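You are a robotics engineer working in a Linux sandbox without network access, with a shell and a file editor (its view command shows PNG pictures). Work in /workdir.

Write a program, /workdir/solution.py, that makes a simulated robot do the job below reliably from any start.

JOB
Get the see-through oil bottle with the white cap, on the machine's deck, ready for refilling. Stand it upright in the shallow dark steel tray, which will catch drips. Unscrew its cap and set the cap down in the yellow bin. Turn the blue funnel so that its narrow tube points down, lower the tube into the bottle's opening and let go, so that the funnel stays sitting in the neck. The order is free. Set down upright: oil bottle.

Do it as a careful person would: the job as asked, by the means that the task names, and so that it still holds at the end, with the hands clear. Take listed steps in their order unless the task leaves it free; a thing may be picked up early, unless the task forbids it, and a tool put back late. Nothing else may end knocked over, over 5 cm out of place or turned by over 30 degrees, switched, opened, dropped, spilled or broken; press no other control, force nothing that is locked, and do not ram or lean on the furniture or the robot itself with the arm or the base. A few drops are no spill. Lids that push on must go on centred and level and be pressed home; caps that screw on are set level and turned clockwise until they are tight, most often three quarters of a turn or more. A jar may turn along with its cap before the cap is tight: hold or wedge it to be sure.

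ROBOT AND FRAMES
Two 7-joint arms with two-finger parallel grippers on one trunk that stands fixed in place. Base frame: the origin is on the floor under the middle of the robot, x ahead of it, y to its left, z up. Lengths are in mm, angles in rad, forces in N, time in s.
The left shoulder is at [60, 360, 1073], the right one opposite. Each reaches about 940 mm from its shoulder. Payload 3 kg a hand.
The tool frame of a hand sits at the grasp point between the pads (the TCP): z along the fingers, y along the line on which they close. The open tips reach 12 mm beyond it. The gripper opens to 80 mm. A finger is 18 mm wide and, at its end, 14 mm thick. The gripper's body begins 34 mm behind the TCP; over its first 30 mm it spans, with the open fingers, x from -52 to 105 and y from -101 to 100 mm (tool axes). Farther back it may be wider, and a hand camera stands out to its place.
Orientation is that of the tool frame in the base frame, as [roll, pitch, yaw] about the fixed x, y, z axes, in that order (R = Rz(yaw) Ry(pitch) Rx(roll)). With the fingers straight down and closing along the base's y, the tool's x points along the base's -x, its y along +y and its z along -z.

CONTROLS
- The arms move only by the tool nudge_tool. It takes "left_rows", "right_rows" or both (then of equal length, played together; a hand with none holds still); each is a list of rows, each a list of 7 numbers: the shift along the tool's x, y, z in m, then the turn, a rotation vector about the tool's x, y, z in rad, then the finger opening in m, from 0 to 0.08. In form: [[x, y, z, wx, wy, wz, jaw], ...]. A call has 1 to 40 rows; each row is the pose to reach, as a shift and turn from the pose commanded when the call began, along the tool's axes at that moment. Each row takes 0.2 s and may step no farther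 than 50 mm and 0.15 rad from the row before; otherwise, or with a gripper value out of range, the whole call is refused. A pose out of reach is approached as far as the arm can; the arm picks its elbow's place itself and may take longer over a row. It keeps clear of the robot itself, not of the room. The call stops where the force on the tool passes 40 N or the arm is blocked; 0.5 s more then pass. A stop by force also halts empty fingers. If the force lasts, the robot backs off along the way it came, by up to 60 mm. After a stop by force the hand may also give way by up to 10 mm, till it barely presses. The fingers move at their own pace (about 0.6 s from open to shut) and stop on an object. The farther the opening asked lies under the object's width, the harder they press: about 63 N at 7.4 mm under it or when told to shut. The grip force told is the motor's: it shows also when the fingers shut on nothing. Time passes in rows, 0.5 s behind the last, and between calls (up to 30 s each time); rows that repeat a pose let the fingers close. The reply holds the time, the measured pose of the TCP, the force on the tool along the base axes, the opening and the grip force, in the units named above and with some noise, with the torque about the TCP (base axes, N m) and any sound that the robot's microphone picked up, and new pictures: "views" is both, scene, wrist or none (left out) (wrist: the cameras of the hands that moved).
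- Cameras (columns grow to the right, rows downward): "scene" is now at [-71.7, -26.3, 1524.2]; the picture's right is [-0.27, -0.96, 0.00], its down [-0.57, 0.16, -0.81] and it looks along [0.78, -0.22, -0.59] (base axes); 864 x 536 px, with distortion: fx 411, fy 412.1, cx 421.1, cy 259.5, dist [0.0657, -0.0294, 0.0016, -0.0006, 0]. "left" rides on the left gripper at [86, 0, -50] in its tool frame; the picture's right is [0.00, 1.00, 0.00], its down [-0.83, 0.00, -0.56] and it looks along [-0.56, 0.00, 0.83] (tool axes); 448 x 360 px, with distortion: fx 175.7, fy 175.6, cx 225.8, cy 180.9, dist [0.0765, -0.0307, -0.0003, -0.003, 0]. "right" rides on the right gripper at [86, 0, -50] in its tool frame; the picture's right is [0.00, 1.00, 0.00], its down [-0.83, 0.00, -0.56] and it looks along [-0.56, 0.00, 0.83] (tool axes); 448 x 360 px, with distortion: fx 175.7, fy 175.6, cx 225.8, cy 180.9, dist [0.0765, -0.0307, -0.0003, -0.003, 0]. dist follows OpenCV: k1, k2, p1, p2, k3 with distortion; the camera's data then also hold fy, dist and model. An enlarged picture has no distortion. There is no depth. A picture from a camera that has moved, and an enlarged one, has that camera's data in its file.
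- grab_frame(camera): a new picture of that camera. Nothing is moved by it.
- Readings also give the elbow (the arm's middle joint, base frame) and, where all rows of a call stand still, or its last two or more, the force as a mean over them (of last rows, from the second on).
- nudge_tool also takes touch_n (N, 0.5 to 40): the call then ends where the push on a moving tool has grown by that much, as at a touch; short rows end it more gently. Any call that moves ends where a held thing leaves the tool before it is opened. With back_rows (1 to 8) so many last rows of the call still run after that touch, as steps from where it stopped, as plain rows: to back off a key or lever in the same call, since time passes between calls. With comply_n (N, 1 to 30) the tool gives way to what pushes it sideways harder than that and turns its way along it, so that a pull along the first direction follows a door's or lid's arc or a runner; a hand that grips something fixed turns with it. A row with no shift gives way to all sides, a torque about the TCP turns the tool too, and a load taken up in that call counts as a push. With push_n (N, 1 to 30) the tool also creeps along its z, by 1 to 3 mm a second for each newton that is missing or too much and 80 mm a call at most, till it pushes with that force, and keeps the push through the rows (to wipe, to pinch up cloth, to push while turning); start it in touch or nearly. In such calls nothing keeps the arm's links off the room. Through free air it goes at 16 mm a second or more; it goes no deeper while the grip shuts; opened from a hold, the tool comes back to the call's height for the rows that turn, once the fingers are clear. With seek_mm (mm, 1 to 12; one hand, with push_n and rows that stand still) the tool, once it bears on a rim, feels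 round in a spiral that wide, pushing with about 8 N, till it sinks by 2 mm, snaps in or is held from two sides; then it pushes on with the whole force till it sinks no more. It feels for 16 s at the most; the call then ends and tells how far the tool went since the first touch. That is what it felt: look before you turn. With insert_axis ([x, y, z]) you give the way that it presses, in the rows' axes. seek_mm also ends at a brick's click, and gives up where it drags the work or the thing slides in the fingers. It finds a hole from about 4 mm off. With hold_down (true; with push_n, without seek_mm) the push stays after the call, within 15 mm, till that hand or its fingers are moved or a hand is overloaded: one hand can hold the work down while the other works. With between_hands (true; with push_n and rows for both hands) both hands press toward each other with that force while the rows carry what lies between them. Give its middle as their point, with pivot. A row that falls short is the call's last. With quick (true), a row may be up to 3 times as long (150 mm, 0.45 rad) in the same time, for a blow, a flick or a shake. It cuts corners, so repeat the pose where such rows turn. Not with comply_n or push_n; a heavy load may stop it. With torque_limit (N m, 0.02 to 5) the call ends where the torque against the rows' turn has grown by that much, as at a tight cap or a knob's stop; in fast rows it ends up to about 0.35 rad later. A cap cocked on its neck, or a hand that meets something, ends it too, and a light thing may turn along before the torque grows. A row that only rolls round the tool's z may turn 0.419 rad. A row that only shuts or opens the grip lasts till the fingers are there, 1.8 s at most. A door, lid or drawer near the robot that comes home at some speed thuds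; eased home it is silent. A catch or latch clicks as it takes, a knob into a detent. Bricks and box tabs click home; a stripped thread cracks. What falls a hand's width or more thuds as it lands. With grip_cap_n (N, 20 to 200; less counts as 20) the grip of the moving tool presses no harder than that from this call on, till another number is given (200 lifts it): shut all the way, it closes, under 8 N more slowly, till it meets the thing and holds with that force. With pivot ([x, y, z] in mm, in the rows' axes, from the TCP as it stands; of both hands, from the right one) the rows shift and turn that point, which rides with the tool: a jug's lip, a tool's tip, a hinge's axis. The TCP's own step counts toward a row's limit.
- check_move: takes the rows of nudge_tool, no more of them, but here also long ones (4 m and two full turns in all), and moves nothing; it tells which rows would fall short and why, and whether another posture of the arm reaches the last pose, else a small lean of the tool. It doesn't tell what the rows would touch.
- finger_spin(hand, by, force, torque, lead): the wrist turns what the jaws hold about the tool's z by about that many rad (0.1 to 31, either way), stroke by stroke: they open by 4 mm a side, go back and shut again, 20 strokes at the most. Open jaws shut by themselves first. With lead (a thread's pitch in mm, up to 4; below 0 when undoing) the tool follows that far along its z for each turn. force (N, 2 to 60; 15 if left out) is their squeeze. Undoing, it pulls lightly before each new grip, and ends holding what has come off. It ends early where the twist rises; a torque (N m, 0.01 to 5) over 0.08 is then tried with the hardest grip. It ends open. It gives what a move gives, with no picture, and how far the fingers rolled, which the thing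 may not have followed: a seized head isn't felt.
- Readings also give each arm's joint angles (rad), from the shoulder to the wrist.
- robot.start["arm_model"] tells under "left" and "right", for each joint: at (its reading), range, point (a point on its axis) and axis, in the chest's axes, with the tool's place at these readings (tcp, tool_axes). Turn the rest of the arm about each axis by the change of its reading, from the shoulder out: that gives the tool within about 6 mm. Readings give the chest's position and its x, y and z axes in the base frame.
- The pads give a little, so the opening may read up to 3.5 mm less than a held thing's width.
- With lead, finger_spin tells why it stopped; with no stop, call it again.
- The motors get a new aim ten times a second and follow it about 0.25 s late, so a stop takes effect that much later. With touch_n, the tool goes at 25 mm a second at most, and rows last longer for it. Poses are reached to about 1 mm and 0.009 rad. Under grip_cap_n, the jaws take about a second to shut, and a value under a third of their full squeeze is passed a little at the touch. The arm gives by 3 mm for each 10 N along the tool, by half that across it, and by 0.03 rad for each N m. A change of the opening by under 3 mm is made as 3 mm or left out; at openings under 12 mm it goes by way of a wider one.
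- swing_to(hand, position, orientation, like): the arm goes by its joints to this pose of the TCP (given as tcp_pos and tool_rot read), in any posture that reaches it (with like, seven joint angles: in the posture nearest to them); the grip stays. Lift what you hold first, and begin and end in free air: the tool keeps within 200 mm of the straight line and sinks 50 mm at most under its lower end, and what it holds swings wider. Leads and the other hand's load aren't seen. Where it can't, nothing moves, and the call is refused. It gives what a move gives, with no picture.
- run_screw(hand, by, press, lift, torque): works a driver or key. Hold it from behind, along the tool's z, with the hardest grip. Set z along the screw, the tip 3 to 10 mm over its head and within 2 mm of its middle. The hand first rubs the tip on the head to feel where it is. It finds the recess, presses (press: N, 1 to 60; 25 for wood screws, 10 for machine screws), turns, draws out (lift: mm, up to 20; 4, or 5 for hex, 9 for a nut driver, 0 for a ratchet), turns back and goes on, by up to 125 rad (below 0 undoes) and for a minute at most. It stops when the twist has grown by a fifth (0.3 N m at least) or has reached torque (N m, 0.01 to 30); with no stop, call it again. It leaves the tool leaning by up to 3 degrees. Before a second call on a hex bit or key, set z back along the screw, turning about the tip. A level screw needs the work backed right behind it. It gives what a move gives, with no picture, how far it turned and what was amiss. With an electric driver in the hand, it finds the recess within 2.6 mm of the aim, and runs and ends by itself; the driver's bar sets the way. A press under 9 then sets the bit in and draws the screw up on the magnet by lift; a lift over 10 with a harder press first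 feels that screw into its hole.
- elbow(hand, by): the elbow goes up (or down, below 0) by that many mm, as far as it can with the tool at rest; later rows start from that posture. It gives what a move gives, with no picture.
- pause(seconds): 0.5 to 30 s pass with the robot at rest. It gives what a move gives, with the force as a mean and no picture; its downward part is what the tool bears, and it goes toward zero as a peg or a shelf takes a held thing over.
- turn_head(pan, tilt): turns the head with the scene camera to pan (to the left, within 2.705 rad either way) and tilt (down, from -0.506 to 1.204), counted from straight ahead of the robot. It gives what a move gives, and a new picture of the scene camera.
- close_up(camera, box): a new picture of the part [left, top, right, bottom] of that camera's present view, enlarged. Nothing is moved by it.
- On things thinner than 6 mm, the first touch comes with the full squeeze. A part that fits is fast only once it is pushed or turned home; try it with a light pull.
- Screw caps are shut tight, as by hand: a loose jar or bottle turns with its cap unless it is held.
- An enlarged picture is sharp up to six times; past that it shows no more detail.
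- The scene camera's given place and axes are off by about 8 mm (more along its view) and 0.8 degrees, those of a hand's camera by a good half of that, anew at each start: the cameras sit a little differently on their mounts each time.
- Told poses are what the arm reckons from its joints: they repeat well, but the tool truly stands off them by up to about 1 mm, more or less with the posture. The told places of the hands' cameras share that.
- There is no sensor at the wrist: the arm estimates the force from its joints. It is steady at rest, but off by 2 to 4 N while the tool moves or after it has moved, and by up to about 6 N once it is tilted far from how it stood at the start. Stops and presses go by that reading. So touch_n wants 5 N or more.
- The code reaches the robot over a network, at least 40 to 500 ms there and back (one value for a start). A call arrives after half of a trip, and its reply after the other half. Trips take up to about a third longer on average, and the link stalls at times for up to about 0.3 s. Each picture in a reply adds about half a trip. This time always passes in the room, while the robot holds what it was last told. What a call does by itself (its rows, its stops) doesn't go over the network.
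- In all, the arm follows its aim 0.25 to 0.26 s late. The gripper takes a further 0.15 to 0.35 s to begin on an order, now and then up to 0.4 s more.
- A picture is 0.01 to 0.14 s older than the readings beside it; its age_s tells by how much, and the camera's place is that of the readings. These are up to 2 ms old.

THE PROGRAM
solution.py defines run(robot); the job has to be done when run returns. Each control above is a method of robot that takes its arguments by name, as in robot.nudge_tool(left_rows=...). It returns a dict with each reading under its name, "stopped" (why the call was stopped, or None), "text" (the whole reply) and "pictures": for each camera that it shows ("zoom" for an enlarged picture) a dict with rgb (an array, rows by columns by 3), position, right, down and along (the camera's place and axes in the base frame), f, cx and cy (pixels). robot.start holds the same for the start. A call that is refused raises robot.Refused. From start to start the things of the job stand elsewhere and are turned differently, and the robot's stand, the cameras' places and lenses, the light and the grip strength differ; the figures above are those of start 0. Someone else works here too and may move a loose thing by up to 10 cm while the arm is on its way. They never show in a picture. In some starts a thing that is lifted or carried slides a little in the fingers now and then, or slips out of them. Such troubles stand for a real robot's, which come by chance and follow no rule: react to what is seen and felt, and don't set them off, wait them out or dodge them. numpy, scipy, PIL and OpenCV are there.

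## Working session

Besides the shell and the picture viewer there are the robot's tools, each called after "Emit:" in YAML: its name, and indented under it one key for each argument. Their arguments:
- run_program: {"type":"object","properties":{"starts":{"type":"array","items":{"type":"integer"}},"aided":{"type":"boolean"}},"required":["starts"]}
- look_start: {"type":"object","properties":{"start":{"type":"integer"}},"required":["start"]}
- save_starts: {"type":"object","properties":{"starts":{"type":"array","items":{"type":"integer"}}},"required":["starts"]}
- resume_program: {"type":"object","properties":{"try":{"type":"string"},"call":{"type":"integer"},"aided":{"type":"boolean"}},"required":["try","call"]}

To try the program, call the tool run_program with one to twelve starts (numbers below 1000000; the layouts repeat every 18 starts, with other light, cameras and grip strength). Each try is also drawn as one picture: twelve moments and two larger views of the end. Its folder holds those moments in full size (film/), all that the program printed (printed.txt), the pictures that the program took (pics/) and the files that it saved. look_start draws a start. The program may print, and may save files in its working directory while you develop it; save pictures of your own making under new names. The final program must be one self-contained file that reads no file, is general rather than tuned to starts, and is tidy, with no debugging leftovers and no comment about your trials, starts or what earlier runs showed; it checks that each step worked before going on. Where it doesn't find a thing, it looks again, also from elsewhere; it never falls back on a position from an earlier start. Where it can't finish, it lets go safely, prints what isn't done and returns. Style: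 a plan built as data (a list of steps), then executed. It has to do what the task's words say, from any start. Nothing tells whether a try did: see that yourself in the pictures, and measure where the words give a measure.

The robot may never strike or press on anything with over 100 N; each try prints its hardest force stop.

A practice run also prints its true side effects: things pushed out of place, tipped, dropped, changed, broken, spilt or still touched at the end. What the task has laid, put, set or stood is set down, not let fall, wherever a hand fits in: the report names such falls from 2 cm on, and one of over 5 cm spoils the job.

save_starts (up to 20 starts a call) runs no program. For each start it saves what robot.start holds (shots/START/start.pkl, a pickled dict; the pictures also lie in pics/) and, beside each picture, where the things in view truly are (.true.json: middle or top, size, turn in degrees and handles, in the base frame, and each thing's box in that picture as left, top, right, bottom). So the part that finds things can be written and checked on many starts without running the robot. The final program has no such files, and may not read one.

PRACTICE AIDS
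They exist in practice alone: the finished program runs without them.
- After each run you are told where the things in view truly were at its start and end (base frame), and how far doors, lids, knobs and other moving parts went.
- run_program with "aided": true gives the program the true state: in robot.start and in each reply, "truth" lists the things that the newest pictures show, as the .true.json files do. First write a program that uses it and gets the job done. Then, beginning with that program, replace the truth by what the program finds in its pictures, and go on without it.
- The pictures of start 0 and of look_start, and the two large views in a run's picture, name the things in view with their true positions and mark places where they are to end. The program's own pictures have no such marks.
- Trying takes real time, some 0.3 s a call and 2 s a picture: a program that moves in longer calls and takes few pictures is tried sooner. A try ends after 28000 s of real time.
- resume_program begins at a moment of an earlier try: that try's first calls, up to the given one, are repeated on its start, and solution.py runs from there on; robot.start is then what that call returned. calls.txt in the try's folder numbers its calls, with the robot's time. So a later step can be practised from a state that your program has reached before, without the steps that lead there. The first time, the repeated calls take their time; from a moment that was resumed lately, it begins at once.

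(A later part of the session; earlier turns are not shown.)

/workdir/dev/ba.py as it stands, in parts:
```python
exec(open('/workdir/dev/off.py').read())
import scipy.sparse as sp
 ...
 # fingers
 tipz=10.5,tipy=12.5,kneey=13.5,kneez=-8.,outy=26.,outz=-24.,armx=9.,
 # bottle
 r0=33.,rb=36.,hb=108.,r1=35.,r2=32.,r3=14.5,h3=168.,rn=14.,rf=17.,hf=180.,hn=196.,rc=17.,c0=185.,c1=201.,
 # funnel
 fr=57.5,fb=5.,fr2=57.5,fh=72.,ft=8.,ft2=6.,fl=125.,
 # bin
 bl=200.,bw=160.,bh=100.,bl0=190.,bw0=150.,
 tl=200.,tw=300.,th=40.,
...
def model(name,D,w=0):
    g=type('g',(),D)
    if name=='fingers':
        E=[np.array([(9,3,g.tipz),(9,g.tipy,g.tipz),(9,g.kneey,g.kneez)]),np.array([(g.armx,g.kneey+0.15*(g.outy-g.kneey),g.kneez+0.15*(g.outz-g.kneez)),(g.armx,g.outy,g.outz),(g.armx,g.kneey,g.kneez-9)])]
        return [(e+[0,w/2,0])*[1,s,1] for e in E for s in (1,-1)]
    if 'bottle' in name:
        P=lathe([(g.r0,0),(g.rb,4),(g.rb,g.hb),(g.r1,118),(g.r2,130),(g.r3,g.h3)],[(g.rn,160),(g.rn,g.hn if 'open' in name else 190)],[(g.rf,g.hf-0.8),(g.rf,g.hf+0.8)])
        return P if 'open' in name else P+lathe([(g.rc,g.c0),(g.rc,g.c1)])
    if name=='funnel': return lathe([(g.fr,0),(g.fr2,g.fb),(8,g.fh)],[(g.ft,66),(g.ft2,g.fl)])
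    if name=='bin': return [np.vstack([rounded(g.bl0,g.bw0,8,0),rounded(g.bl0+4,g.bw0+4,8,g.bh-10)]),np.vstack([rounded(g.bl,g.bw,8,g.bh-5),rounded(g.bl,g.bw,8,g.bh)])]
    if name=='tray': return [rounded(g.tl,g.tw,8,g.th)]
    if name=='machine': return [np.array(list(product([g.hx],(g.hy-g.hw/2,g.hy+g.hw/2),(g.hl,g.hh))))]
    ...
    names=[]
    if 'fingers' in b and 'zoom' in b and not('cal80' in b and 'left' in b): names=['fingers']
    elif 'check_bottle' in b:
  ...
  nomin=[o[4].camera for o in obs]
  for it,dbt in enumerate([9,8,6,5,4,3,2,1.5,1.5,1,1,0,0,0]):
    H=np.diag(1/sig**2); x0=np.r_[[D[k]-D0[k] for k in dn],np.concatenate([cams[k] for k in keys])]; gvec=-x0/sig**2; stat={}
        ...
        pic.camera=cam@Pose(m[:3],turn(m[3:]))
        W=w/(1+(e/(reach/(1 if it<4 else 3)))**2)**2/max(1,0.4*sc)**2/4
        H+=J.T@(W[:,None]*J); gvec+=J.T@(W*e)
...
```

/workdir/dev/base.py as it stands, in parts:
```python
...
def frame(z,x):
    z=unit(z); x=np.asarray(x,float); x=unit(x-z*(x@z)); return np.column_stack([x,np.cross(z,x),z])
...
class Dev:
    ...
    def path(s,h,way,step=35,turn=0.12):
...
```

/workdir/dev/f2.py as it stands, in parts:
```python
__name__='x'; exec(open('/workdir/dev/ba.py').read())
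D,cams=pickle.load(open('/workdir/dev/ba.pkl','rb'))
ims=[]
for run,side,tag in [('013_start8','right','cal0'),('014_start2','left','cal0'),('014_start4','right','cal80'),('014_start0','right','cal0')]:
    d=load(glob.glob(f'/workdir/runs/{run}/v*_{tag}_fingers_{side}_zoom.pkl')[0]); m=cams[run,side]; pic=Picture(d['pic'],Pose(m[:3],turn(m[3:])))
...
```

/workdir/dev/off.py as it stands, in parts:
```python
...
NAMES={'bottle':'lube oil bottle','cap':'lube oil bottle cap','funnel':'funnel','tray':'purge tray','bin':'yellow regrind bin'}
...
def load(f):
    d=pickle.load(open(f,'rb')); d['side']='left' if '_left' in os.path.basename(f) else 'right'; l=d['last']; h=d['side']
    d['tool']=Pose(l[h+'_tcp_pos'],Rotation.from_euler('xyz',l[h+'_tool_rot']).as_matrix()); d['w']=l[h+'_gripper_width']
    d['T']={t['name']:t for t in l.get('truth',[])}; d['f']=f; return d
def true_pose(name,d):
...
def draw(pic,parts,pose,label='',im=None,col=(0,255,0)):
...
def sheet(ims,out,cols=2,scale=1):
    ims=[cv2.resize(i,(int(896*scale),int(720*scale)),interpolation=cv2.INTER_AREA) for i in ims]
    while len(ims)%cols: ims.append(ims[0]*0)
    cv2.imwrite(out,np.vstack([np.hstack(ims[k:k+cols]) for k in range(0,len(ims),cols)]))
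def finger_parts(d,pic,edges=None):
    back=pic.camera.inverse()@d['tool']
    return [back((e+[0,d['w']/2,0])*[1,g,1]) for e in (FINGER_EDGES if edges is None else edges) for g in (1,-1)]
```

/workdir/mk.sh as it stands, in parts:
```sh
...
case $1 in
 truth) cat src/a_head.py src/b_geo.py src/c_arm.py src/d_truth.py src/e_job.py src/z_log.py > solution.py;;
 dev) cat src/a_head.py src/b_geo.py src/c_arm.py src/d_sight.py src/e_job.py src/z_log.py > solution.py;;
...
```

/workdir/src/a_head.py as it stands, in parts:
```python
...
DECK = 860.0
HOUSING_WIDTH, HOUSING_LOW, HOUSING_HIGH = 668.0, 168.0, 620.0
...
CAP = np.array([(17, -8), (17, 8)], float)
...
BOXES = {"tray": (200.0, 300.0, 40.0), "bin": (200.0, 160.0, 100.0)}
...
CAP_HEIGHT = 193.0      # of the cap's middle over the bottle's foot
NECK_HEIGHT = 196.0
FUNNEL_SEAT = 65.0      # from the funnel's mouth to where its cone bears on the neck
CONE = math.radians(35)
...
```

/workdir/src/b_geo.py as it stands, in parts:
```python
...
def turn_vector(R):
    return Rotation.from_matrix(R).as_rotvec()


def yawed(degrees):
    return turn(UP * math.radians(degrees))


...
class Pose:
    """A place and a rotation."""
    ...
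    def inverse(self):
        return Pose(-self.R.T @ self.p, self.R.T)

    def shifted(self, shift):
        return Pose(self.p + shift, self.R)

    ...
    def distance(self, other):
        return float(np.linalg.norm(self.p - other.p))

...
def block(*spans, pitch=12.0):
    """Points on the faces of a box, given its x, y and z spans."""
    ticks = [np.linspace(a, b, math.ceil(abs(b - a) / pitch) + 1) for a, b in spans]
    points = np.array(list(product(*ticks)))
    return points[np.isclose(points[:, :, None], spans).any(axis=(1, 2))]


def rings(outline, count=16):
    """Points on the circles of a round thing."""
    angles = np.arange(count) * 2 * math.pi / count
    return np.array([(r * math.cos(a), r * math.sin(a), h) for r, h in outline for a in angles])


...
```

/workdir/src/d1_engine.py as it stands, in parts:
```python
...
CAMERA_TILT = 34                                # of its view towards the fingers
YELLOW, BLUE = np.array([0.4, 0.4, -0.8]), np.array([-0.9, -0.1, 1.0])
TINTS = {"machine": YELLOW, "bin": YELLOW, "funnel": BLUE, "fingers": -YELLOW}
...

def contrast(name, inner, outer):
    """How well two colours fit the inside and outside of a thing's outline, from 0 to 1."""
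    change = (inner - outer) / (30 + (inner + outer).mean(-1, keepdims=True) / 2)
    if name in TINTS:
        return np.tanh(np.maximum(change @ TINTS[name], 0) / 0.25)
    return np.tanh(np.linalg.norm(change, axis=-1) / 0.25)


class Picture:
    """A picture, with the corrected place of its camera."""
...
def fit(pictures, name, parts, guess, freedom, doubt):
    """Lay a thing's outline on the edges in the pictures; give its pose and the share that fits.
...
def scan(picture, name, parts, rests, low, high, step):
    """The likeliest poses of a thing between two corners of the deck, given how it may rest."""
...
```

View /workdir/pics/m1.png

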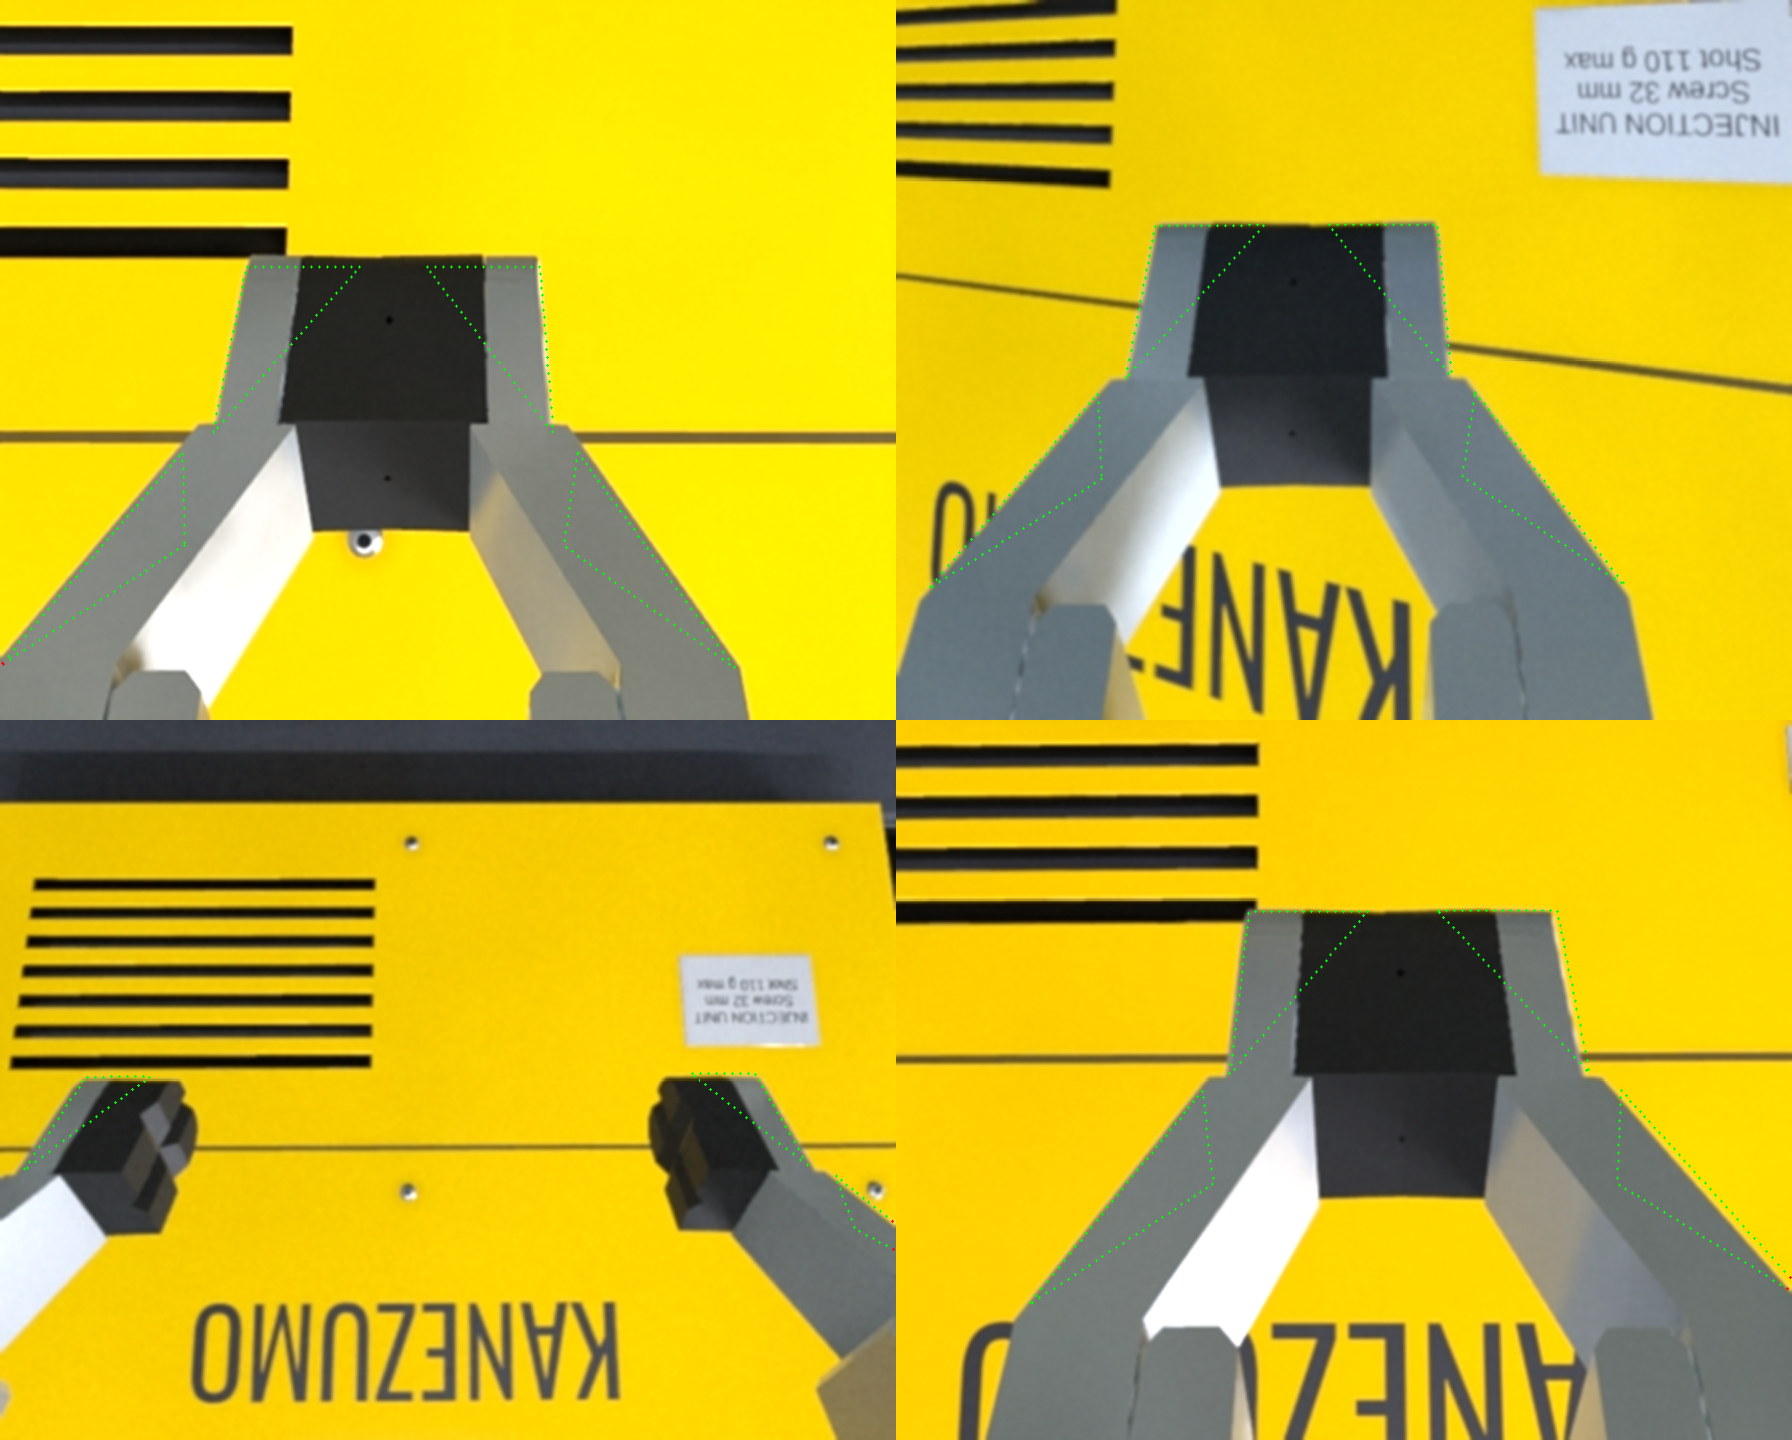

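View /workdir/pics/m2.png

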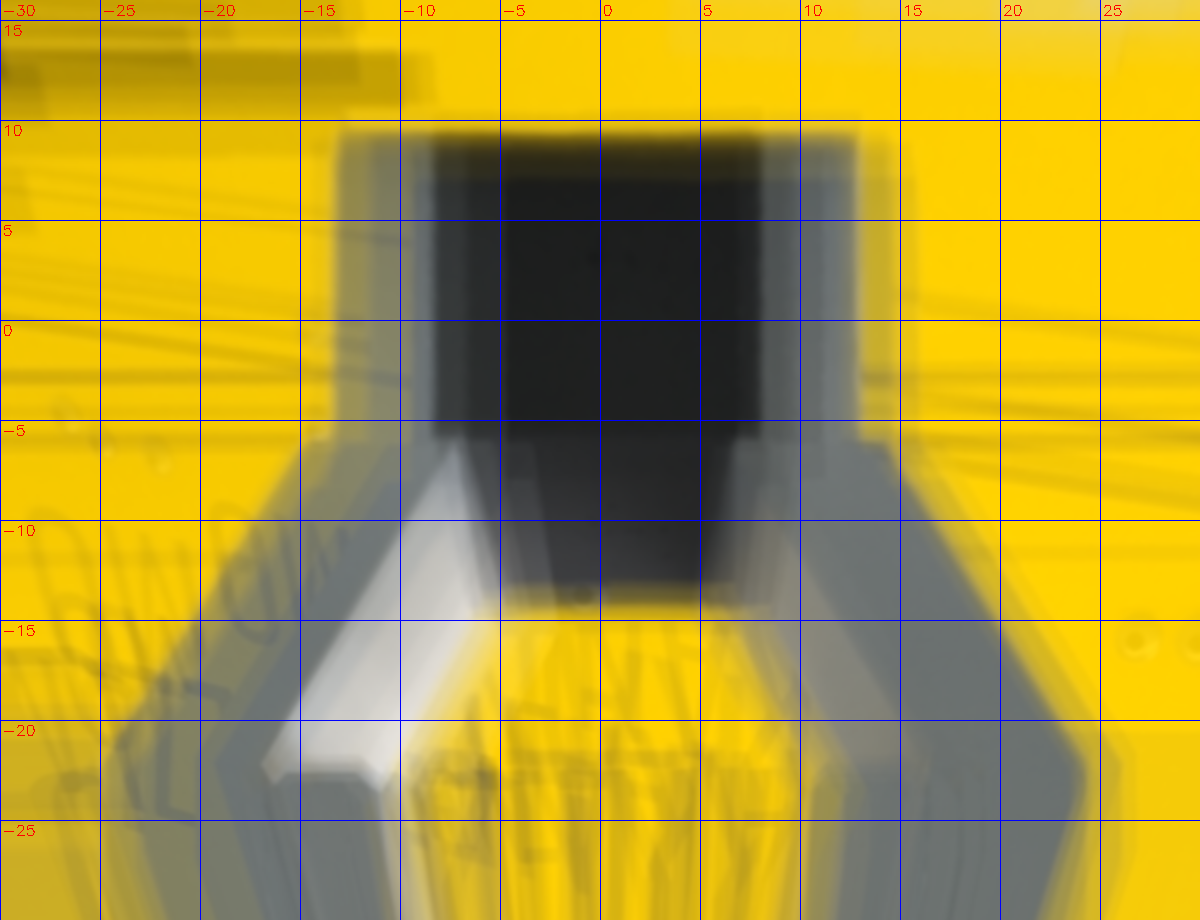

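```bash
cd /workdir; python3 - <<'EOF'
import re
s=open('dev/ba.py').read()
s=s.replace("tipz=10.5,tipy=12.5,kneey=13.5,kneez=-8.,outy=26.,outz=-24.,armx=9.,","tipz=9.3,tipy=13.2,kneey=14.5,kneez=-6.,outy=24.,outz=-22.,iny=7.,iny2=16.5,basey=21.5,basein=12.5,")
a=s.index("    if name=='fingers':"); b=s.index("    if 'bottle' in name:")
s=s[:a]+'''    if name=='fingers':
        pr=lambda o:[np.array([(x,s*y,z) for x in (-9,9) for y,z in o]) for s in (1,-1)]
        return [np.vstack(pr([(g.tipy,g.tipz),(g.tipy,g.kneez)]))]+pr([(g.iny,g.kneez),(g.kneey,g.kneez),(g.iny2,g.outz),(g.outy,g.outz)])+pr([(g.basein,g.outz),(g.outy,g.outz),(g.basein,-40),(g.basey-1,-40)])
'''+s[b:]
s=s.replace("if 'fingers' in b and 'zoom' in b and not('cal80' in b and 'left' in b): names=['fingers']","""if 'cal0' in b and 'zoom' in b:
        names=['fingers']; pic=Picture(d['pic'],I); back=pic.camera.inverse()@d['tool']; parts=[back(p) for p in model('fingers',D)]
        res=[fit([pic],'fingers',parts,pic.camera.shifted(pic.camera.R@[x,y,0]),[4,4,4,0,0,0],5) for x in (-4,0,4) for y in (-4,0,4)]
        pose,q=max(res,key=lambda r:r[1]); cams[key][:3]=(pose.inverse()@pic.camera).p; print(key,cams[key][:3],[round(r[1],2) for r in res])""")
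s=s.replace("r0=33.,rb=36.,hb=108.,r1=35.,r2=32.,r3=14.5,h3=168.,rn=14.,rf=17.,hf=180.,hn=196.,rc=17.,c0=185.,c1=201.,","r0=32.6,rb=36.2,hb=107.,r1=35.6,r2=31.1,r3=14.,h3=168.8,rn=14.,rf=17.,hf=181.,hn=198.,rc=17.,c0=186.,c1=201.,")
s=s.replace("fr=57.5,fb=5.,fr2=57.5,fh=72.,ft=8.,ft2=6.,fl=125.,","fr=57.5,fb=6.,fr2=57.5,fh=73.5,ft=8.7,ft2=5.8,fl=125.,")
s=s.replace("bl=200.,bw=160.,bh=100.,bl0=190.,bw0=150.,","bl=205.,bw=165.,bh=101.,bl0=197.,bw0=158.,")
s=s.replace("[9,8,6,5,4,3,2,1.5,1.5,1,1,0,0,0]","[1,1,3,2,2,1.5,1.5,1,1,0,0,0]").replace("if it<4 else 3","if it<3 else 3")
open('dev/ba.py','w').write(s)
EOF
time python3 dev/ba.py; sed -i "s/,('014_start4','right','cal80')/,('014_start4','left','cal0')/" dev/f2.py; python3 dev/f2.py
```

```text
('013_start8', 'right') [ 6.24 -1.97 -3.35] [0.6, 0.61, 0.6, 0.59, 0.6, 0.6, 0.24, 0.24, 0.6]
('013_start8', 'left') [ 2.77 -0.68  1.61] [0.61, 0.61, 0.61, 0.6, 0.61, 0.6, 0.61, 0.19, 0.61]
('014_start0', 'right') [-3.9   5.7   1.65] [0.19, 0.17, 0.19, 0.55, 0.54, 0.3, 0.54, 0.54, 0.3]
('014_start0', 'left') [-0.58 -1.85  4.43] [0.22, 0.65, 0.64, 0.64, 0.64, 0.64, 0.13, 0.64, 0.65]
('014_start1', 'right') [0.19 1.71 2.09] [0.64, 0.64, 0.64, 0.64, 0.64, 0.64, 0.64, 0.64, 0.64]
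('014_start1', 'left') [-1.61  2.79  1.53] [0.56, 0.56, 0.56, 0.57, 0.56, 0.56, 0.56, 0.56, 0.56]
('014_start2', 'right') [3.13 3.25 5.62] [0.65, 0.65, 0.65, 0.65, 0.65, 0.65, 0.65, 0.65, 0.65]
('014_start2', 'left') [ 4.    0.26 -3.88] [0.52, 0.53, 0.53, 0.53, 0.52, 0.52, 0.18, 0.15, 0.14]
('014_start3', 'right') [ 0.43  4.39 -2.02] [0.54, 0.54, 0.54, 0.54, 0.54, 0.55, 0.54, 0.54, 0.54]
('014_start3', 'left') [ 1.8  -2.36 -4.64] [0.53, 0.5, 0.51, 0.53, 0.51, 0.51, 0.56, 0.51, 0.57]
('014_start4', 'right') [4.24 3.55 6.69] [0.64, 0.64, 0.64, 0.64, 0.64, 0.64, 0.64, 0.25, 0.2]
('014_start4', 'left') [ 0.47 -3.87  4.4 ] [0.27, 0.7, 0.7, 0.1, 0.7, 0.7, 0.11, 0.11, 0.7]
('014_start5', 'right') [-0.56 -0.82  0.21] [0.66, 0.66, 0.66, 0.66, 0.66, 0.66, 0.65, 0.66, 0.66]
('014_start5', 'left') [-0.64  3.61  4.98] [0.51, 0.5, 0.55, 0.51, 0.5, 0.49, 0.52, 0.5, 0.51]
282
0 {'fingers': 0.59}
1 {'fingers': 0.86}
2 {'bin': 0.6, 'funnel': 0.57, 'bottle': 0.57, 'tray': 0.46, 'fingers': 0.89, 'open bottle': 0.16}
3 {'bin': 0.81, 'funnel': 0.72, 'bottle': 0.77, 'tray': 0.78, 'fingers': 0.53, 'open bottle': 0.34}
4 {'bin': 0.83, 'funnel': 0.73, 'bottle': 0.78, 'tray': 0.8, 'fingers': 0.63, 'open bottle': 0.35}
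5 {'bin': 0.83, 'funnel': 0.73, 'bottle': 0.79, 'tray': 0.82, 'fingers': 0.64, 'open bottle': 0.38}
6 {'bin': 0.82, 'funnel': 0.72, 'bottle': 0.8, 'tray': 0.82, 'fingers': 0.65, 'open bottle': 0.38}
7 {'bin': 0.82, 'funnel': 0.72, 'bottle': 0.8, 'tray': 0.82, 'fingers': 0.67, 'open bottle': 0.4}
8 {'bin': 0.82, 'funnel': 0.72, 'bottle': 0.8, 'tray': 0.83, 'fingers': 0.66, 'open bottle': 0.4}
9 {'bin': 0.82, 'funnel': 0.73, 'bottle': 0.8, 'tray': 0.84, 'fingers': 0.67, 'open bottle': 0.4}
10 {'bin': 0.83, 'funnel': 0.73, 'bottle': 0.8, 'tray': 0.84, 'fingers': 0.62, 'open bottle': 0.4}
11 {'bin': 0.82, 'funnel': 0.73, 'bottle': 0.8, 'tray': 0.84, 'fingers': 0.54, 'open bottle': 0.41}
{'tipz': 10.2, 'tipy': 13.3, 'kneey': 14.5, 'kneez': -5.1, 'outy': 25.0, 'outz': -21.9, 'iny': 6.6, 'iny2': 15.8, 'basey': 25.1, 'basein': 11.0, 'r0': 33.4, 'rb': 36.4, 'hb': 109.7, 'r1': 35.5, 'r2': 30.8, 'r3': 13.2, 'h3': 169.7, 'rn': 14.2, 'rf': 17.1, 'hf': 180.9, 'hn': 197.7, 'rc': 17.2, 'c0': 185.4, 'c1': 200.8, 'fr': 57.4, 'fb': 5.6, 'fr2': 58.1, 'fh': 73.0, 'ft': 8.8, 'ft2': 5.7, 'fl': 124.9, 'bl': 206.4, 'bw': 166.4, 'bh': 100.2, 'bl0': 197.4, 'bw0': 159.3, 'tl': 197.5, 'tw': 296.1, 'th': 36.6, 'hw': 668.0, 'hl': 168.0, 'hh': 620.0, 'hx': 0.0, 'hy': 0.0}
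('013_start8', 'right') [ 6.54 -3.78 -2.88] [-0.17 -0.21  0.02]
('013_start8', 'left') [ 1.68 -2.01  1.06] [-0.08  0.06 -0.53]
('014_start0', 'right') [-2.89  4.79  1.25] [-0.07 -0.76  0.45]
('014_start0', 'left') [-0.68 -3.45  1.96] [0.01 0.5  0.2 ]
('014_start1', 'right') [-0.75  0.71  3.51] [-0.32  0.26 -0.05]
('014_start1', 'left') [-1.91 -0.54 -2.51] [-0.84  0.13 -0.23]
('014_start2', 'right') [2.49 2.29 6.46] [-0.2   0.43 -0.13]
('014_start2', 'left') [ 4.63 -1.74 -7.91] [-0.09 -0.07  0.3 ]
('014_start3', 'right') [-0.43  2.38 -6.47] [-0.08  0.32 -0.32]
('014_start3', 'left') [ 1.46 -3.51 -5.81] [ 0.03  0.35 -0.07]
('014_start4', 'right') [3.88 2.54 7.18] [-0.65  0.32  0.21]
('014_start4', 'left') [ 0.9  -5.6   3.24] [-0.27  0.04  0.4 ]
('014_start5', 'right') [-0.14 -1.54  0.59] [-0.01 -0.54  0.01]
('014_start5', 'left') [-0.22  1.65  0.98] [-0.2   0.23  0.22]
mean [ 1.04 -0.56  0.05 -0.21  0.08  0.03] [2.53 2.91 4.45 0.24 0.35 0.27]
0.0
0.0
0.0
0.0
real	1m6.827s
user	1m51.312s
sys	0m7.345s
```

View /workdir/pics/m1.png

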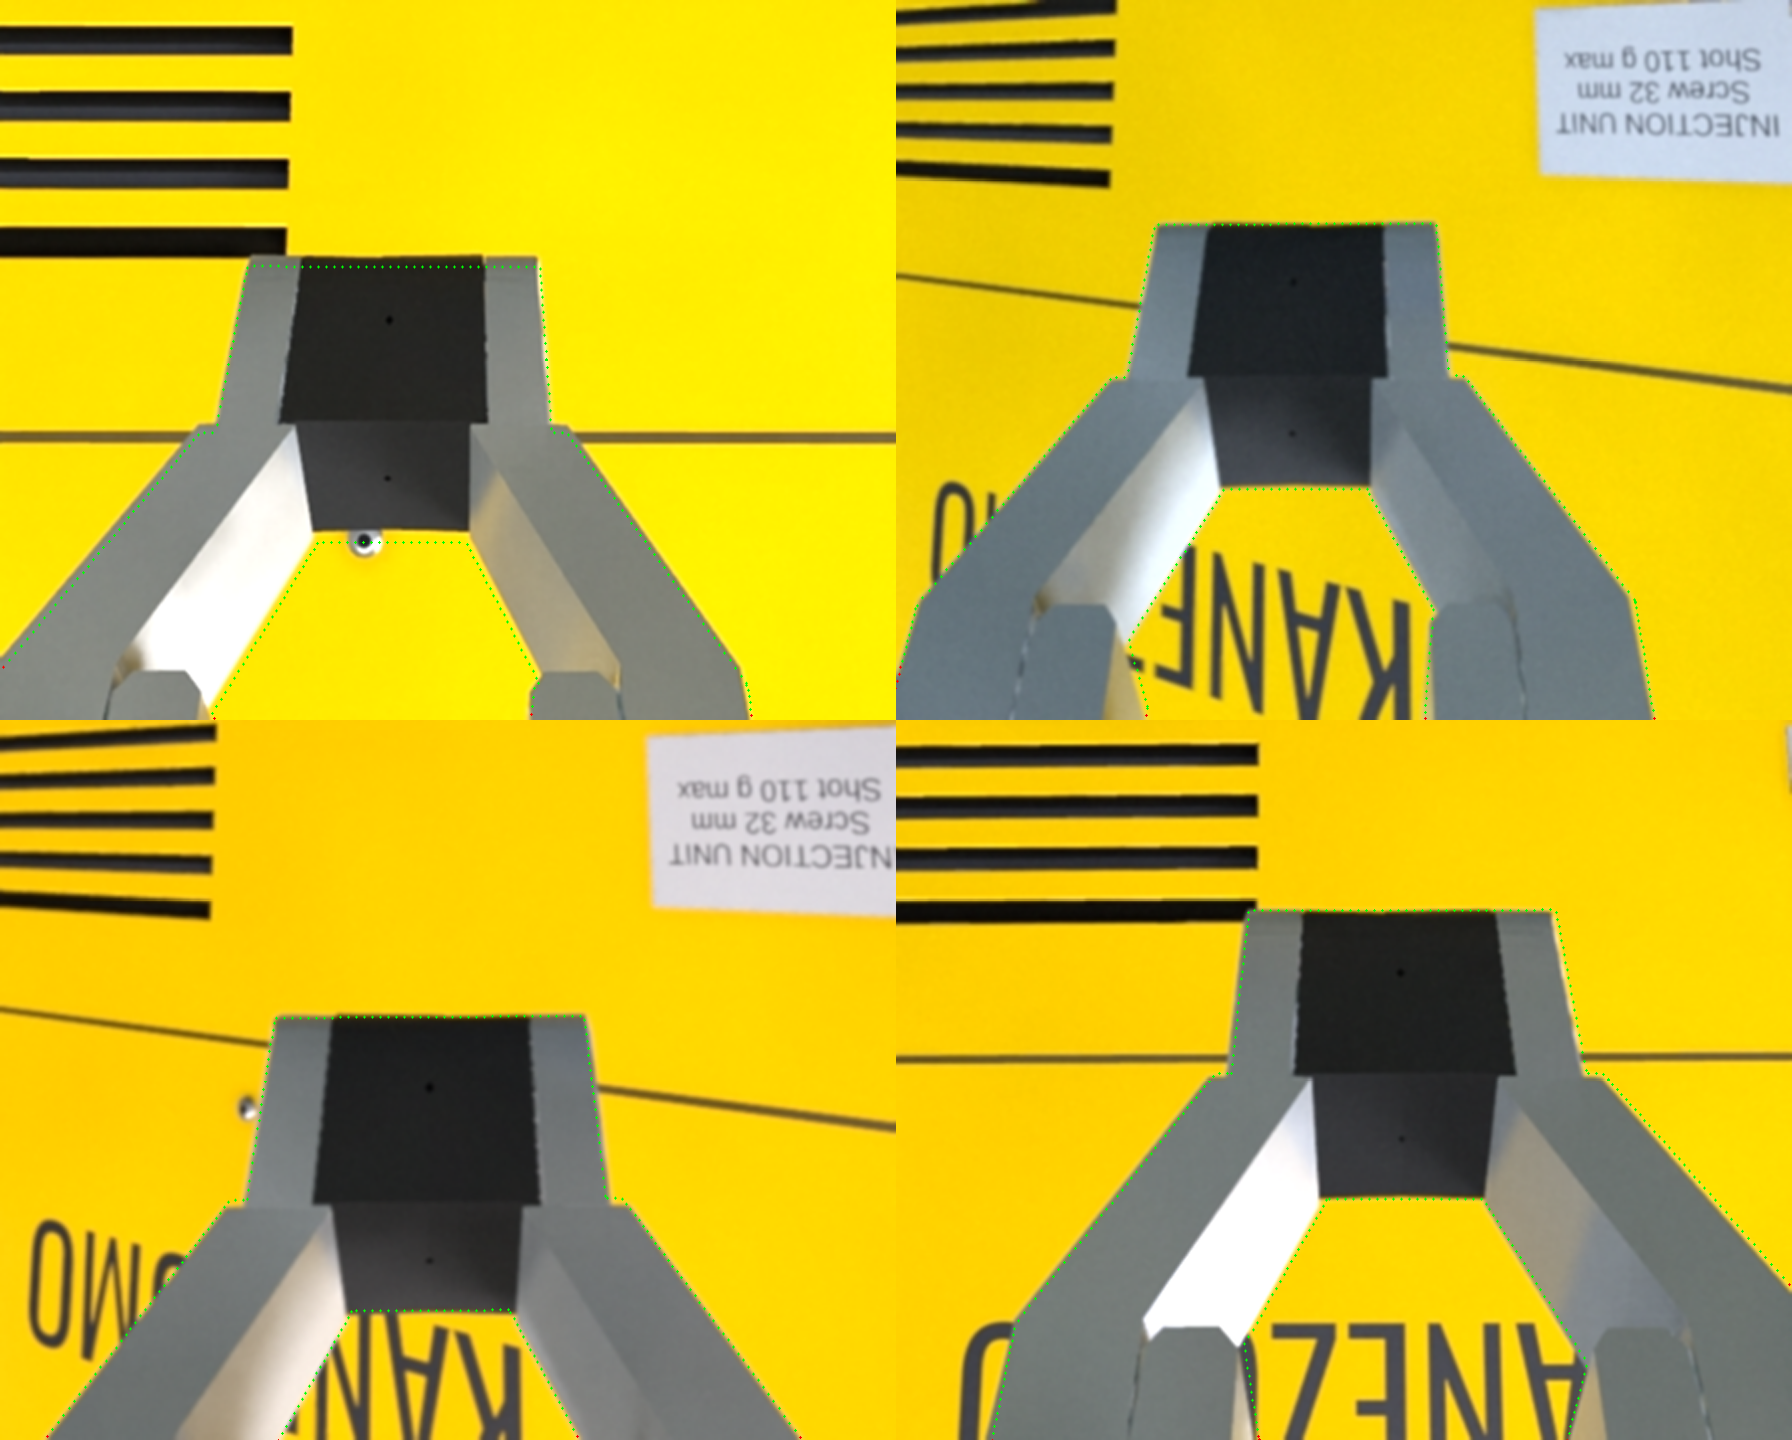

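```bash
cd /workdir; python3 - <<'EOF'
s=open('src/d1_engine.py').read()
a=s.index("YELLOW, BLUE"); b=s.index("def contrast")
s=s[:a]+'''YELLOW, BLUE, WHITE = np.array([(0.4, 0.4, -0.8), (-0.9, -0.1, 1.0), (-0.1, 0.0, 0.8)])
TINTS = {"machine": YELLOW, "bin": YELLOW, "funnel": BLUE, "cap": WHITE, "fingers": -YELLOW}


def lathe(*outlines):
    return [rings(outline, 40) for outline in outlines]


def rounded(length, width, height):
    """Points round a level rectangle with rounded corners."""
    circle = rings([(8, height)], 20) @ yawed(9)
    return circle + np.sign(circle) * [length / 2 - 8, width / 2 - 8, 0]


def finger_pair(*corners, width=18):
    """A piece of both fingers, given its (y, z) corners in the tool frame."""
    return [np.array([(x, side * y, z) for x in (-width / 2, width / 2) for y, z in corners]) for side in (1, -1)]


# What the things look like: convex parts, each given by its corners.
OPEN_BOTTLE = lathe([(33.4, 0), (36.3, 4), (36.3, 110), (35.5, 118), (30.8, 130), (13.5, 169)],
                    [(14.2, 160), (14.2, NECK_HEIGHT)], [(17, 180), (17, 181.6)])
LOOKS = {
    "machine": [np.array(list(product([0], (-HOUSING_WIDTH / 2, HOUSING_WIDTH / 2), (HOUSING_LOW, HOUSING_HIGH))))],
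    "tray": [rounded(198, 297, 38)],
    "bin": [np.vstack([rounded(197, 159, 0), rounded(201, 163, 90)]),
            np.vstack([rounded(206, 166, 95), rounded(206, 166, 100)])],
    "funnel": lathe([(57.5, 0), (58, 5.6), (8, 73)], [(8.8, 66), (5.7, 125)]),
    "cap": lathe(CAP),
    "bottle": OPEN_BOTTLE + lathe(CAP + [0, CAP_HEIGHT]),
    "fingers": [np.vstack(finger_pair((13.3, 10.2), (13.3, -5.1))),
                *finger_pair((6.6, -5.1), (14.5, -5.1), (15.8, -22), (25, -22)),
                *finger_pair((11, -22), (25, -22), (11, -40), (24, -40))],
}


'''+s[b:]
open('src/d1_engine.py','w').write(s)
s=open('src/a_head.py').read()
s=s.replace("NECK_HEIGHT = 196.0","NECK_HEIGHT = 198.0").replace("FUNNEL_SEAT = 65.0","FUNNEL_SEAT = 63.0")
open('src/a_head.py','w').write(s)
s=open('dev/off.py').read()
s=s[:s.index("def finger_parts")]+'''
def hand_blinds(tool,w):
    h=w/2
    return [tool(p) for p in finger_pair((h-2,13),(h+15,13),(h-2,-7),(h+16,-7),width=20)+finger_pair((h+4,-5),(h+16,-5),(h+9,-36),(h+35,-36),width=22)]+[tool(block((-20,24),(-90,90),(-40,-33),pitch=30))]
def calib(d):
    pic=Picture(d['pic'],I); back=pic.camera.inverse()@d['tool']; parts=[back(p) for p in LOOKS['fingers']]
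    res=[fit([pic],'fingers',parts,pic.camera.shifted(pic.camera.R@[x,y,0]),[4,4,4,0,0,0],5) for x in (-4,4) for y in (-4,4)]
    pose,q=max(res,key=lambda r:r[1]); return pose.inverse()@pic.camera,q
def mounts(run):
    return {side:calib(load(glob.glob(f'{run}/v*_cal0_fingers_{side}_zoom.pkl')[0])) for side in ('left','right')}
'''
open('dev/off.py','w').write(s)
EOF
cat > dev/e1.py <<'EOF'
exec(open('/workdir/dev/off.py').read())
E={}
for run in sorted(glob.glob('/workdir/runs/01[34]_*')):
    M=mounts(run); print(run[-10:],*[f'{m.p} {q:.2f}' for m,q in M.values()])
    for k,f in enumerate(sorted(glob.glob(run+'/v*check*.pkl'))):
        d=load(f); b=os.path.basename(f); name=b.split('_')[2]; tp=true_pose(name,d)
        if not tp or d['T'][NAMES[name]]['tilt']>1: continue
        parts=LOOKS[name]
        if name=='bottle' and int(b[1:4])>60: parts=OPEN_BOTTLE
        pic=Picture(d['pic'],M[d['side']][0],hand_blinds(d['tool'],d['w']))
        t=time.time(); pose,q=fit([pic],name,parts,tp.shifted([4,-5,0]),[20,20,1,0,0,.2 if name in BOXES else 0],12)
        E.setdefault((name+('' if parts is LOOKS[name] else ' open'),d['side'],'zoom' in b),[]).append([*(pose.p-tp.p),q,time.time()-t])
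        if q<.5 or pose.distance(tp)>2.5: print('  ',b,pose.p-tp.p,round(q,2))
for k,v in sorted(E.items()): print(k,len(v),np.mean(v,0),np.std(v,0)[:4])
EOF
python3 dev/e1.py
```

```text
013_start8 [ 2.79 -1.52  1.77] 0.93 [ 6.34 -2.98 -3.96] 0.90
   v039_check_tray_left_zoom.pkl [ 2.06 -1.8   0.25] 0.84
   v047_check_bottle_left_zoom.pkl [-0.57 -2.93  1.05] 0.82
   v085_check_bottle_left_zoom.pkl [-0.82 -3.81  1.21] 0.86
014_start0 [-0.64 -2.78  4.02] 0.89 [-3.96  4.86  0.96] 0.78
   v038_check_tray_left.pkl [ 1.78 -6.92  0.01] 0.88
   v039_check_tray_left_zoom.pkl [ 6.48 -6.89 -0.45] 0.79
   v046_check_bottle_left.pkl [3.47 0.76 1.84] 0.81
   v047_check_bottle_left_zoom.pkl [3.59 0.28 3.06] 0.82
   v084_check_bottle_left.pkl [3.88 0.12 1.53] 0.83
   v085_check_bottle_left_zoom.pkl [ 4.38 -1.84  3.16] 0.9
014_start1 [-1.7   1.07 -1.81] 0.79 [0.16 0.58 1.26] 0.96
   v030_check_bottle_right.pkl [-3.9  -0.53  0.09] 0.94
   v031_check_bottle_right_zoom.pkl [-3.01 -0.38 -0.47] 0.97
   v038_check_tray_left.pkl [-9.43  4.26 -0.21] 0.85
   v039_check_tray_left_zoom.pkl [-7.96  2.36 -1.09] 0.72
   v046_check_bottle_left.pkl [ 3.3  -0.19  0.7 ] 0.61
   v047_check_bottle_left_zoom.pkl [1.73 2.2  3.99] 0.8
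   v050_check_bottle_right.pkl [-2.52 -0.61 -0.3 ] 0.75
   v090_check_bottle_left.pkl [3.2  0.02 0.48] 0.52
   v091_check_bottle_left_zoom.pkl [2.63 2.13 4.04] 0.89
014_start2 [ 4.3  -1.81 -8.64] 0.91 [3.17 2.13 4.6 ] 0.94
014_start3 [ 1.93 -3.35 -5.25] 0.92 [ 0.42  2.44 -6.94] 0.89
   v030_check_bottle_right.pkl [-2.79  0.08  0.42] 0.93
   v038_check_tray_left.pkl [5.46 0.98 0.12] 0.66
   v046_check_bottle_left.pkl [1.63 2.03 1.49] 0.88
   v084_check_bottle_left.pkl [2.59 0.9  1.51] 0.88
   v085_check_bottle_left_zoom.pkl [ 3.22 -1.59  1.87] 0.85
   v089_check_bin_right_zoom.pkl [ 2.6  -0.46  0.36] 0.85
   v116_check_bottle_right.pkl [-1.79  3.54 -0.01] 0.77
014_start4 [ 0.46 -5.03  3.61] 0.86 [4.26 2.31 5.28] 0.84
   v030_check_bottle_right.pkl [-4.62 -1.75 -0.62] 0.91
   v031_check_bottle_right_zoom.pkl [-3.16 -1.34 -1.37] 0.85
   v033_check_bottle_right.pkl [-2.22 -0.77 -1.06] 0.9
   v038_check_tray_left.pkl [-4.11  2.84  0.07] 0.77
   v039_check_tray_left_zoom.pkl [-2.2   1.69  0.07] 0.84
   v043_check_bottle_right.pkl [-2.   -1.73 -0.54] 0.8
   v046_check_bottle_left.pkl [3.04 1.89 1.77] 0.8
   v047_check_bottle_left_zoom.pkl [2.75 2.36 2.7 ] 0.72
   v050_check_bottle_right.pkl [-2.14 -2.25 -0.75] 0.82
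   v051_check_bottle_right_zoom.pkl [-2.   -2.08 -0.87] 0.75
   v090_check_bottle_left.pkl [3.71 1.75 0.57] 0.65
   v091_check_bottle_left_zoom.pkl [2.71 3.23 2.63] 0.77
   v094_check_bin_right.pkl [-3.53  1.55  0.74] 0.8
   v095_check_bin_right_zoom.pkl [-3.23  1.34  0.65] 0.81
   v101_check_funnel_right.pkl [-3.39 -1.89 -0.73] 0.8
   v102_check_funnel_right_zoom.pkl [-5.68 -2.23 -1.36] 0.78
014_start5 [-0.63  1.65  0.47] 0.91 [-0.5  -1.67  0.2 ] 0.94
   v038_check_tray_left.pkl [-5.84  0.55  0.03] 0.84
   v039_check_tray_left_zoom.pkl [-1.6  -2.86 -1.33] 0.81
   v085_check_bottle_left_zoom.pkl [ 2.1 -1.2  1.2] 0.87
('bin', 'right', False) 5 [-0.83  0.74  0.7   0.83  0.02] [1.77 1.08 0.36 0.05]
('bin', 'right', True) 5 [-0.44  0.88  0.66  0.84  0.03] [2.11 0.75 0.28 0.05]
('bottle', 'left', False) 6 [1.86 0.69 1.29 0.82 0.02] [1.65 1.1  0.44 0.11]
('bottle', 'left', True) 6 [1.65 0.43 2.32 0.79 0.04] [1.31 1.74 1.05 0.04]
('bottle', 'right', False) 24 [-1.58 -0.24 -0.05  0.87  0.03] [1.14 0.75 0.46 0.07]
('bottle', 'right', True) 24 [-1.17 -0.15 -0.1   0.88  0.04] [0.82 0.67 0.48 0.06]
('bottle open', 'left', False) 6 [2.19 0.44 0.97 0.78 0.02] [1.91 0.81 0.42 0.15]
('bottle open', 'left', True) 6 [ 2.37 -0.52  2.35  0.86  0.03] [1.59 2.43 1.04 0.04]
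('bottle open', 'right', False) 1 [-1.79  3.54 -0.01  0.77  0.02] [0. 0. 0. 0.]
('bottle open', 'right', True) 1 [-1.11  1.65  0.19  0.73  0.03] [0. 0. 0. 0.]
('funnel', 'right', False) 8 [-1.27 -0.01 -0.23  0.82  0.02] [0.94 0.85 0.51 0.06]
('funnel', 'right', True) 8 [-1.35 -0.07 -0.43  0.82  0.02] [1.73 0.92 0.62 0.06]
('tray', 'left', False) 6 [-2.13  0.05  0.04  0.8   0.01] [4.94 3.59 0.13 0.07]
('tray', 'left', True) 6 [-0.39 -1.47 -0.4   0.78  0.02] [4.41 3.06 0.62 0.06]
```

```bash
cd /workdir; python3 - <<'EOF'
import glob,json
for k in range(18):
    out=set()
    for f in glob.glob(f'shots/{k}/pics/*.true.json'):
        d=json.load(open(f)); d=d if isinstance(d,list) else d.get('things',d)
        for t in d:
            if t['name'] in('injection unit',): out.add(json.dumps({a:b for a,b in t.items() if a not in('box','name')})[:200])
    print(k,out)
EOF
cat >> dev/off.py <<'EOF'
def calib2(run,side,dims=None,verbose=False):
    m,q=calib(load(glob.glob(f'{run}/v*_cal0_fingers_{side}_zoom.pkl')[0]))
    d=load(glob.glob(f'{run}/v*_cal0_fingers_{side}.pkl')[0]); pic=Picture(d['pic'],m,hand_blinds(d['tool'],d['w']))
    parts=LOOKS['machine'] if dims is None else [np.array(list(product([0],(-dims[0]/2,dims[0]/2),dims[1:])))]
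    c=scan(pic,'machine',parts,[Pose([0,0,DECK])],(900,-420),(1100,-200),8)
    M,q1=max((fit([pic],'machine',parts,g,[30,30,0,0,0,0],15) for g in c[:3]),key=lambda r:r[1])
    tcp=Pose(d['tool'].p); P=[(tcp.inverse()@M)(p) for p in parts]
    pose,q2=fit([pic],'machine',P,tcp,[20,20,.5,.01,.01,.01],8)
    fix=tcp@Pose(tcp.p,pose.R).inverse(); m2=m@pic.camera.inverse()@fix@pic.camera
    if verbose: print(run[-10:],side[0],M.p,round(q1,2),M.p+pose.p-tcp.p,round(q2,2),m2.p,np.degrees(turn_vector(m2.R)),end=' ')
    return m2,q2,draw(pic,P,pose)
EOF
cat > dev/e2.py <<'EOF'
exec(open('/workdir/dev/off.py').read())
D,cams=pickle.load(open('/workdir/dev/ba.pkl','rb')); ims=[]
for run in sorted(glob.glob('/workdir/runs/01[34]_*')):
    for side in ('right','left'):
        ims.append(calib2(run,side,verbose=True)[2]); c=cams[run[-10:],side]; print(' BA',c[:3],np.degrees(c[3:]))
sheet(ims[:4],'/workdir/pics/m1.png')
EOF
python3 dev/e2.py
```

```text
0 set()
1 set()
2 set()
3 set()
4 set()
5 set()
6 set()
7 set()
8 set()
9 set()
10 set()
11 set()
12 set()
13 set()
14 set()
15 set()
16 set()
17 set()
013_start8 r [ 961.19 -337.52  860.  ] 0.69 [ 962.69 -338.13  860.  ] 0.69 [ 6.13 -3.15 -3.9 ] [-0.09  0.07 -0.1 ]  BA [ 6.54 -3.78 -2.88] [-0.17 -0.21  0.02]
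013_start8 l [ 965.98 -323.41  860.  ] 0.69 [ 965.96 -323.12  860.01] 0.68 [ 2.65 -1.48  1.74] [ 0.03  0.05 -0.08]  BA [ 1.68 -2.01  1.06] [-0.08  0.06 -0.53]
014_start0 r [1052.4  -320.74  860.  ] 0.89 [1052.47 -322.59  860.1 ] 0.97 [-3.58  5.24  0.77] [ 0.26 -0.09  0.34]  BA [-2.89  4.79  1.25] [-0.07 -0.76  0.45]
014_start0 l [1049.99 -325.21  860.  ] 0.69 [1052.48 -323.89  860.08] 0.89 [-1.03 -2.02  3.61] [ 0.52  0.19 -0.13]  BA [-0.68 -3.45  1.96] [0.01 0.5  0.2 ]
014_start1 r [ 952.16 -380.74  860.  ] 0.9 [ 953.57 -380.09  860.09] 0.9 [0.23 0.47 1.31] [-0.07 -0.14 -0.19]  BA [-0.75  0.71  3.51] [-0.32  0.26 -0.05]
014_start1 l [ 949.23 -364.89  860.  ] 0.92 [ 953.66 -363.82  860.04] 0.91 [-2.47  0.69 -1.64] [-0.24  0.27 -0.46]  BA [-1.91 -0.54 -2.51] [-0.84  0.13 -0.23]
014_start2 r [1002.82 -333.34  860.  ] 0.86 [1002.97 -331.47  860.13] 0.92 [2.8  2.13 4.59] [ 0.01  0.12 -0.26]  BA [2.49 2.29 6.46] [-0.2   0.43 -0.13]
014_start2 l [1006.32 -320.74  860.  ] 0.93 [1006.09 -320.87  860.01] 0.93 [ 4.34 -1.8  -8.64] [ 0.01 -0.03 -0.01]  BA [ 4.63 -1.74 -7.91] [-0.09 -0.07  0.3 ]
014_start3 r [ 956.98 -378.43  860.  ] 0.76 [ 961.33 -374.16  860.02] 0.81 [ 0.08  2.33 -6.89] [-0.06 -0.   -0.48]  BA [-0.43  2.38 -6.47] [-0.08  0.32 -0.32]
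014_start3 l [ 961.76 -366.49  860.  ] 0.63 [ 965.4  -366.52  859.99] 0.64 [ 1.78 -3.68 -5.1 ] [-0.2   0.03 -0.11]  BA [ 1.46 -3.51 -5.81] [ 0.03  0.35 -0.07]
014_start4 r [1000.82 -332.7   860.  ] 0.92 [1001.7 -331.7  860.1] 0.97 [4.2  1.71 5.57] [-0.41  0.09  0.11]  BA [3.88 2.54 7.18] [-0.65  0.32  0.21]
014_start4 l [1005.33 -321.01  860.  ] 0.87 [1004.86 -321.33  860.02] 0.87 [ 0.58 -5.05  3.62] [-0.01 -0.04  0.07]  BA [ 0.9  -5.6   3.24] [-0.27  0.04  0.4 ]
014_start5 r [1013.85 -313.72  860.  ] 0.7 [1014.86 -313.42  860.  ] 0.7 [-0.39 -1.78  0.25] [-0.07 -0.05  0.04]  BA [-0.14 -1.54  0.59] [-0.01 -0.54  0.01]
014_start5 l [1001.97 -324.53  860.  ] 0.89 [1004.29 -323.12  860.07] 0.92 [-1.16  2.02  0.31] [ 0.23  0.18 -0.34]  BA [-0.22  1.65  0.98] [-0.2   0.23  0.22]
```

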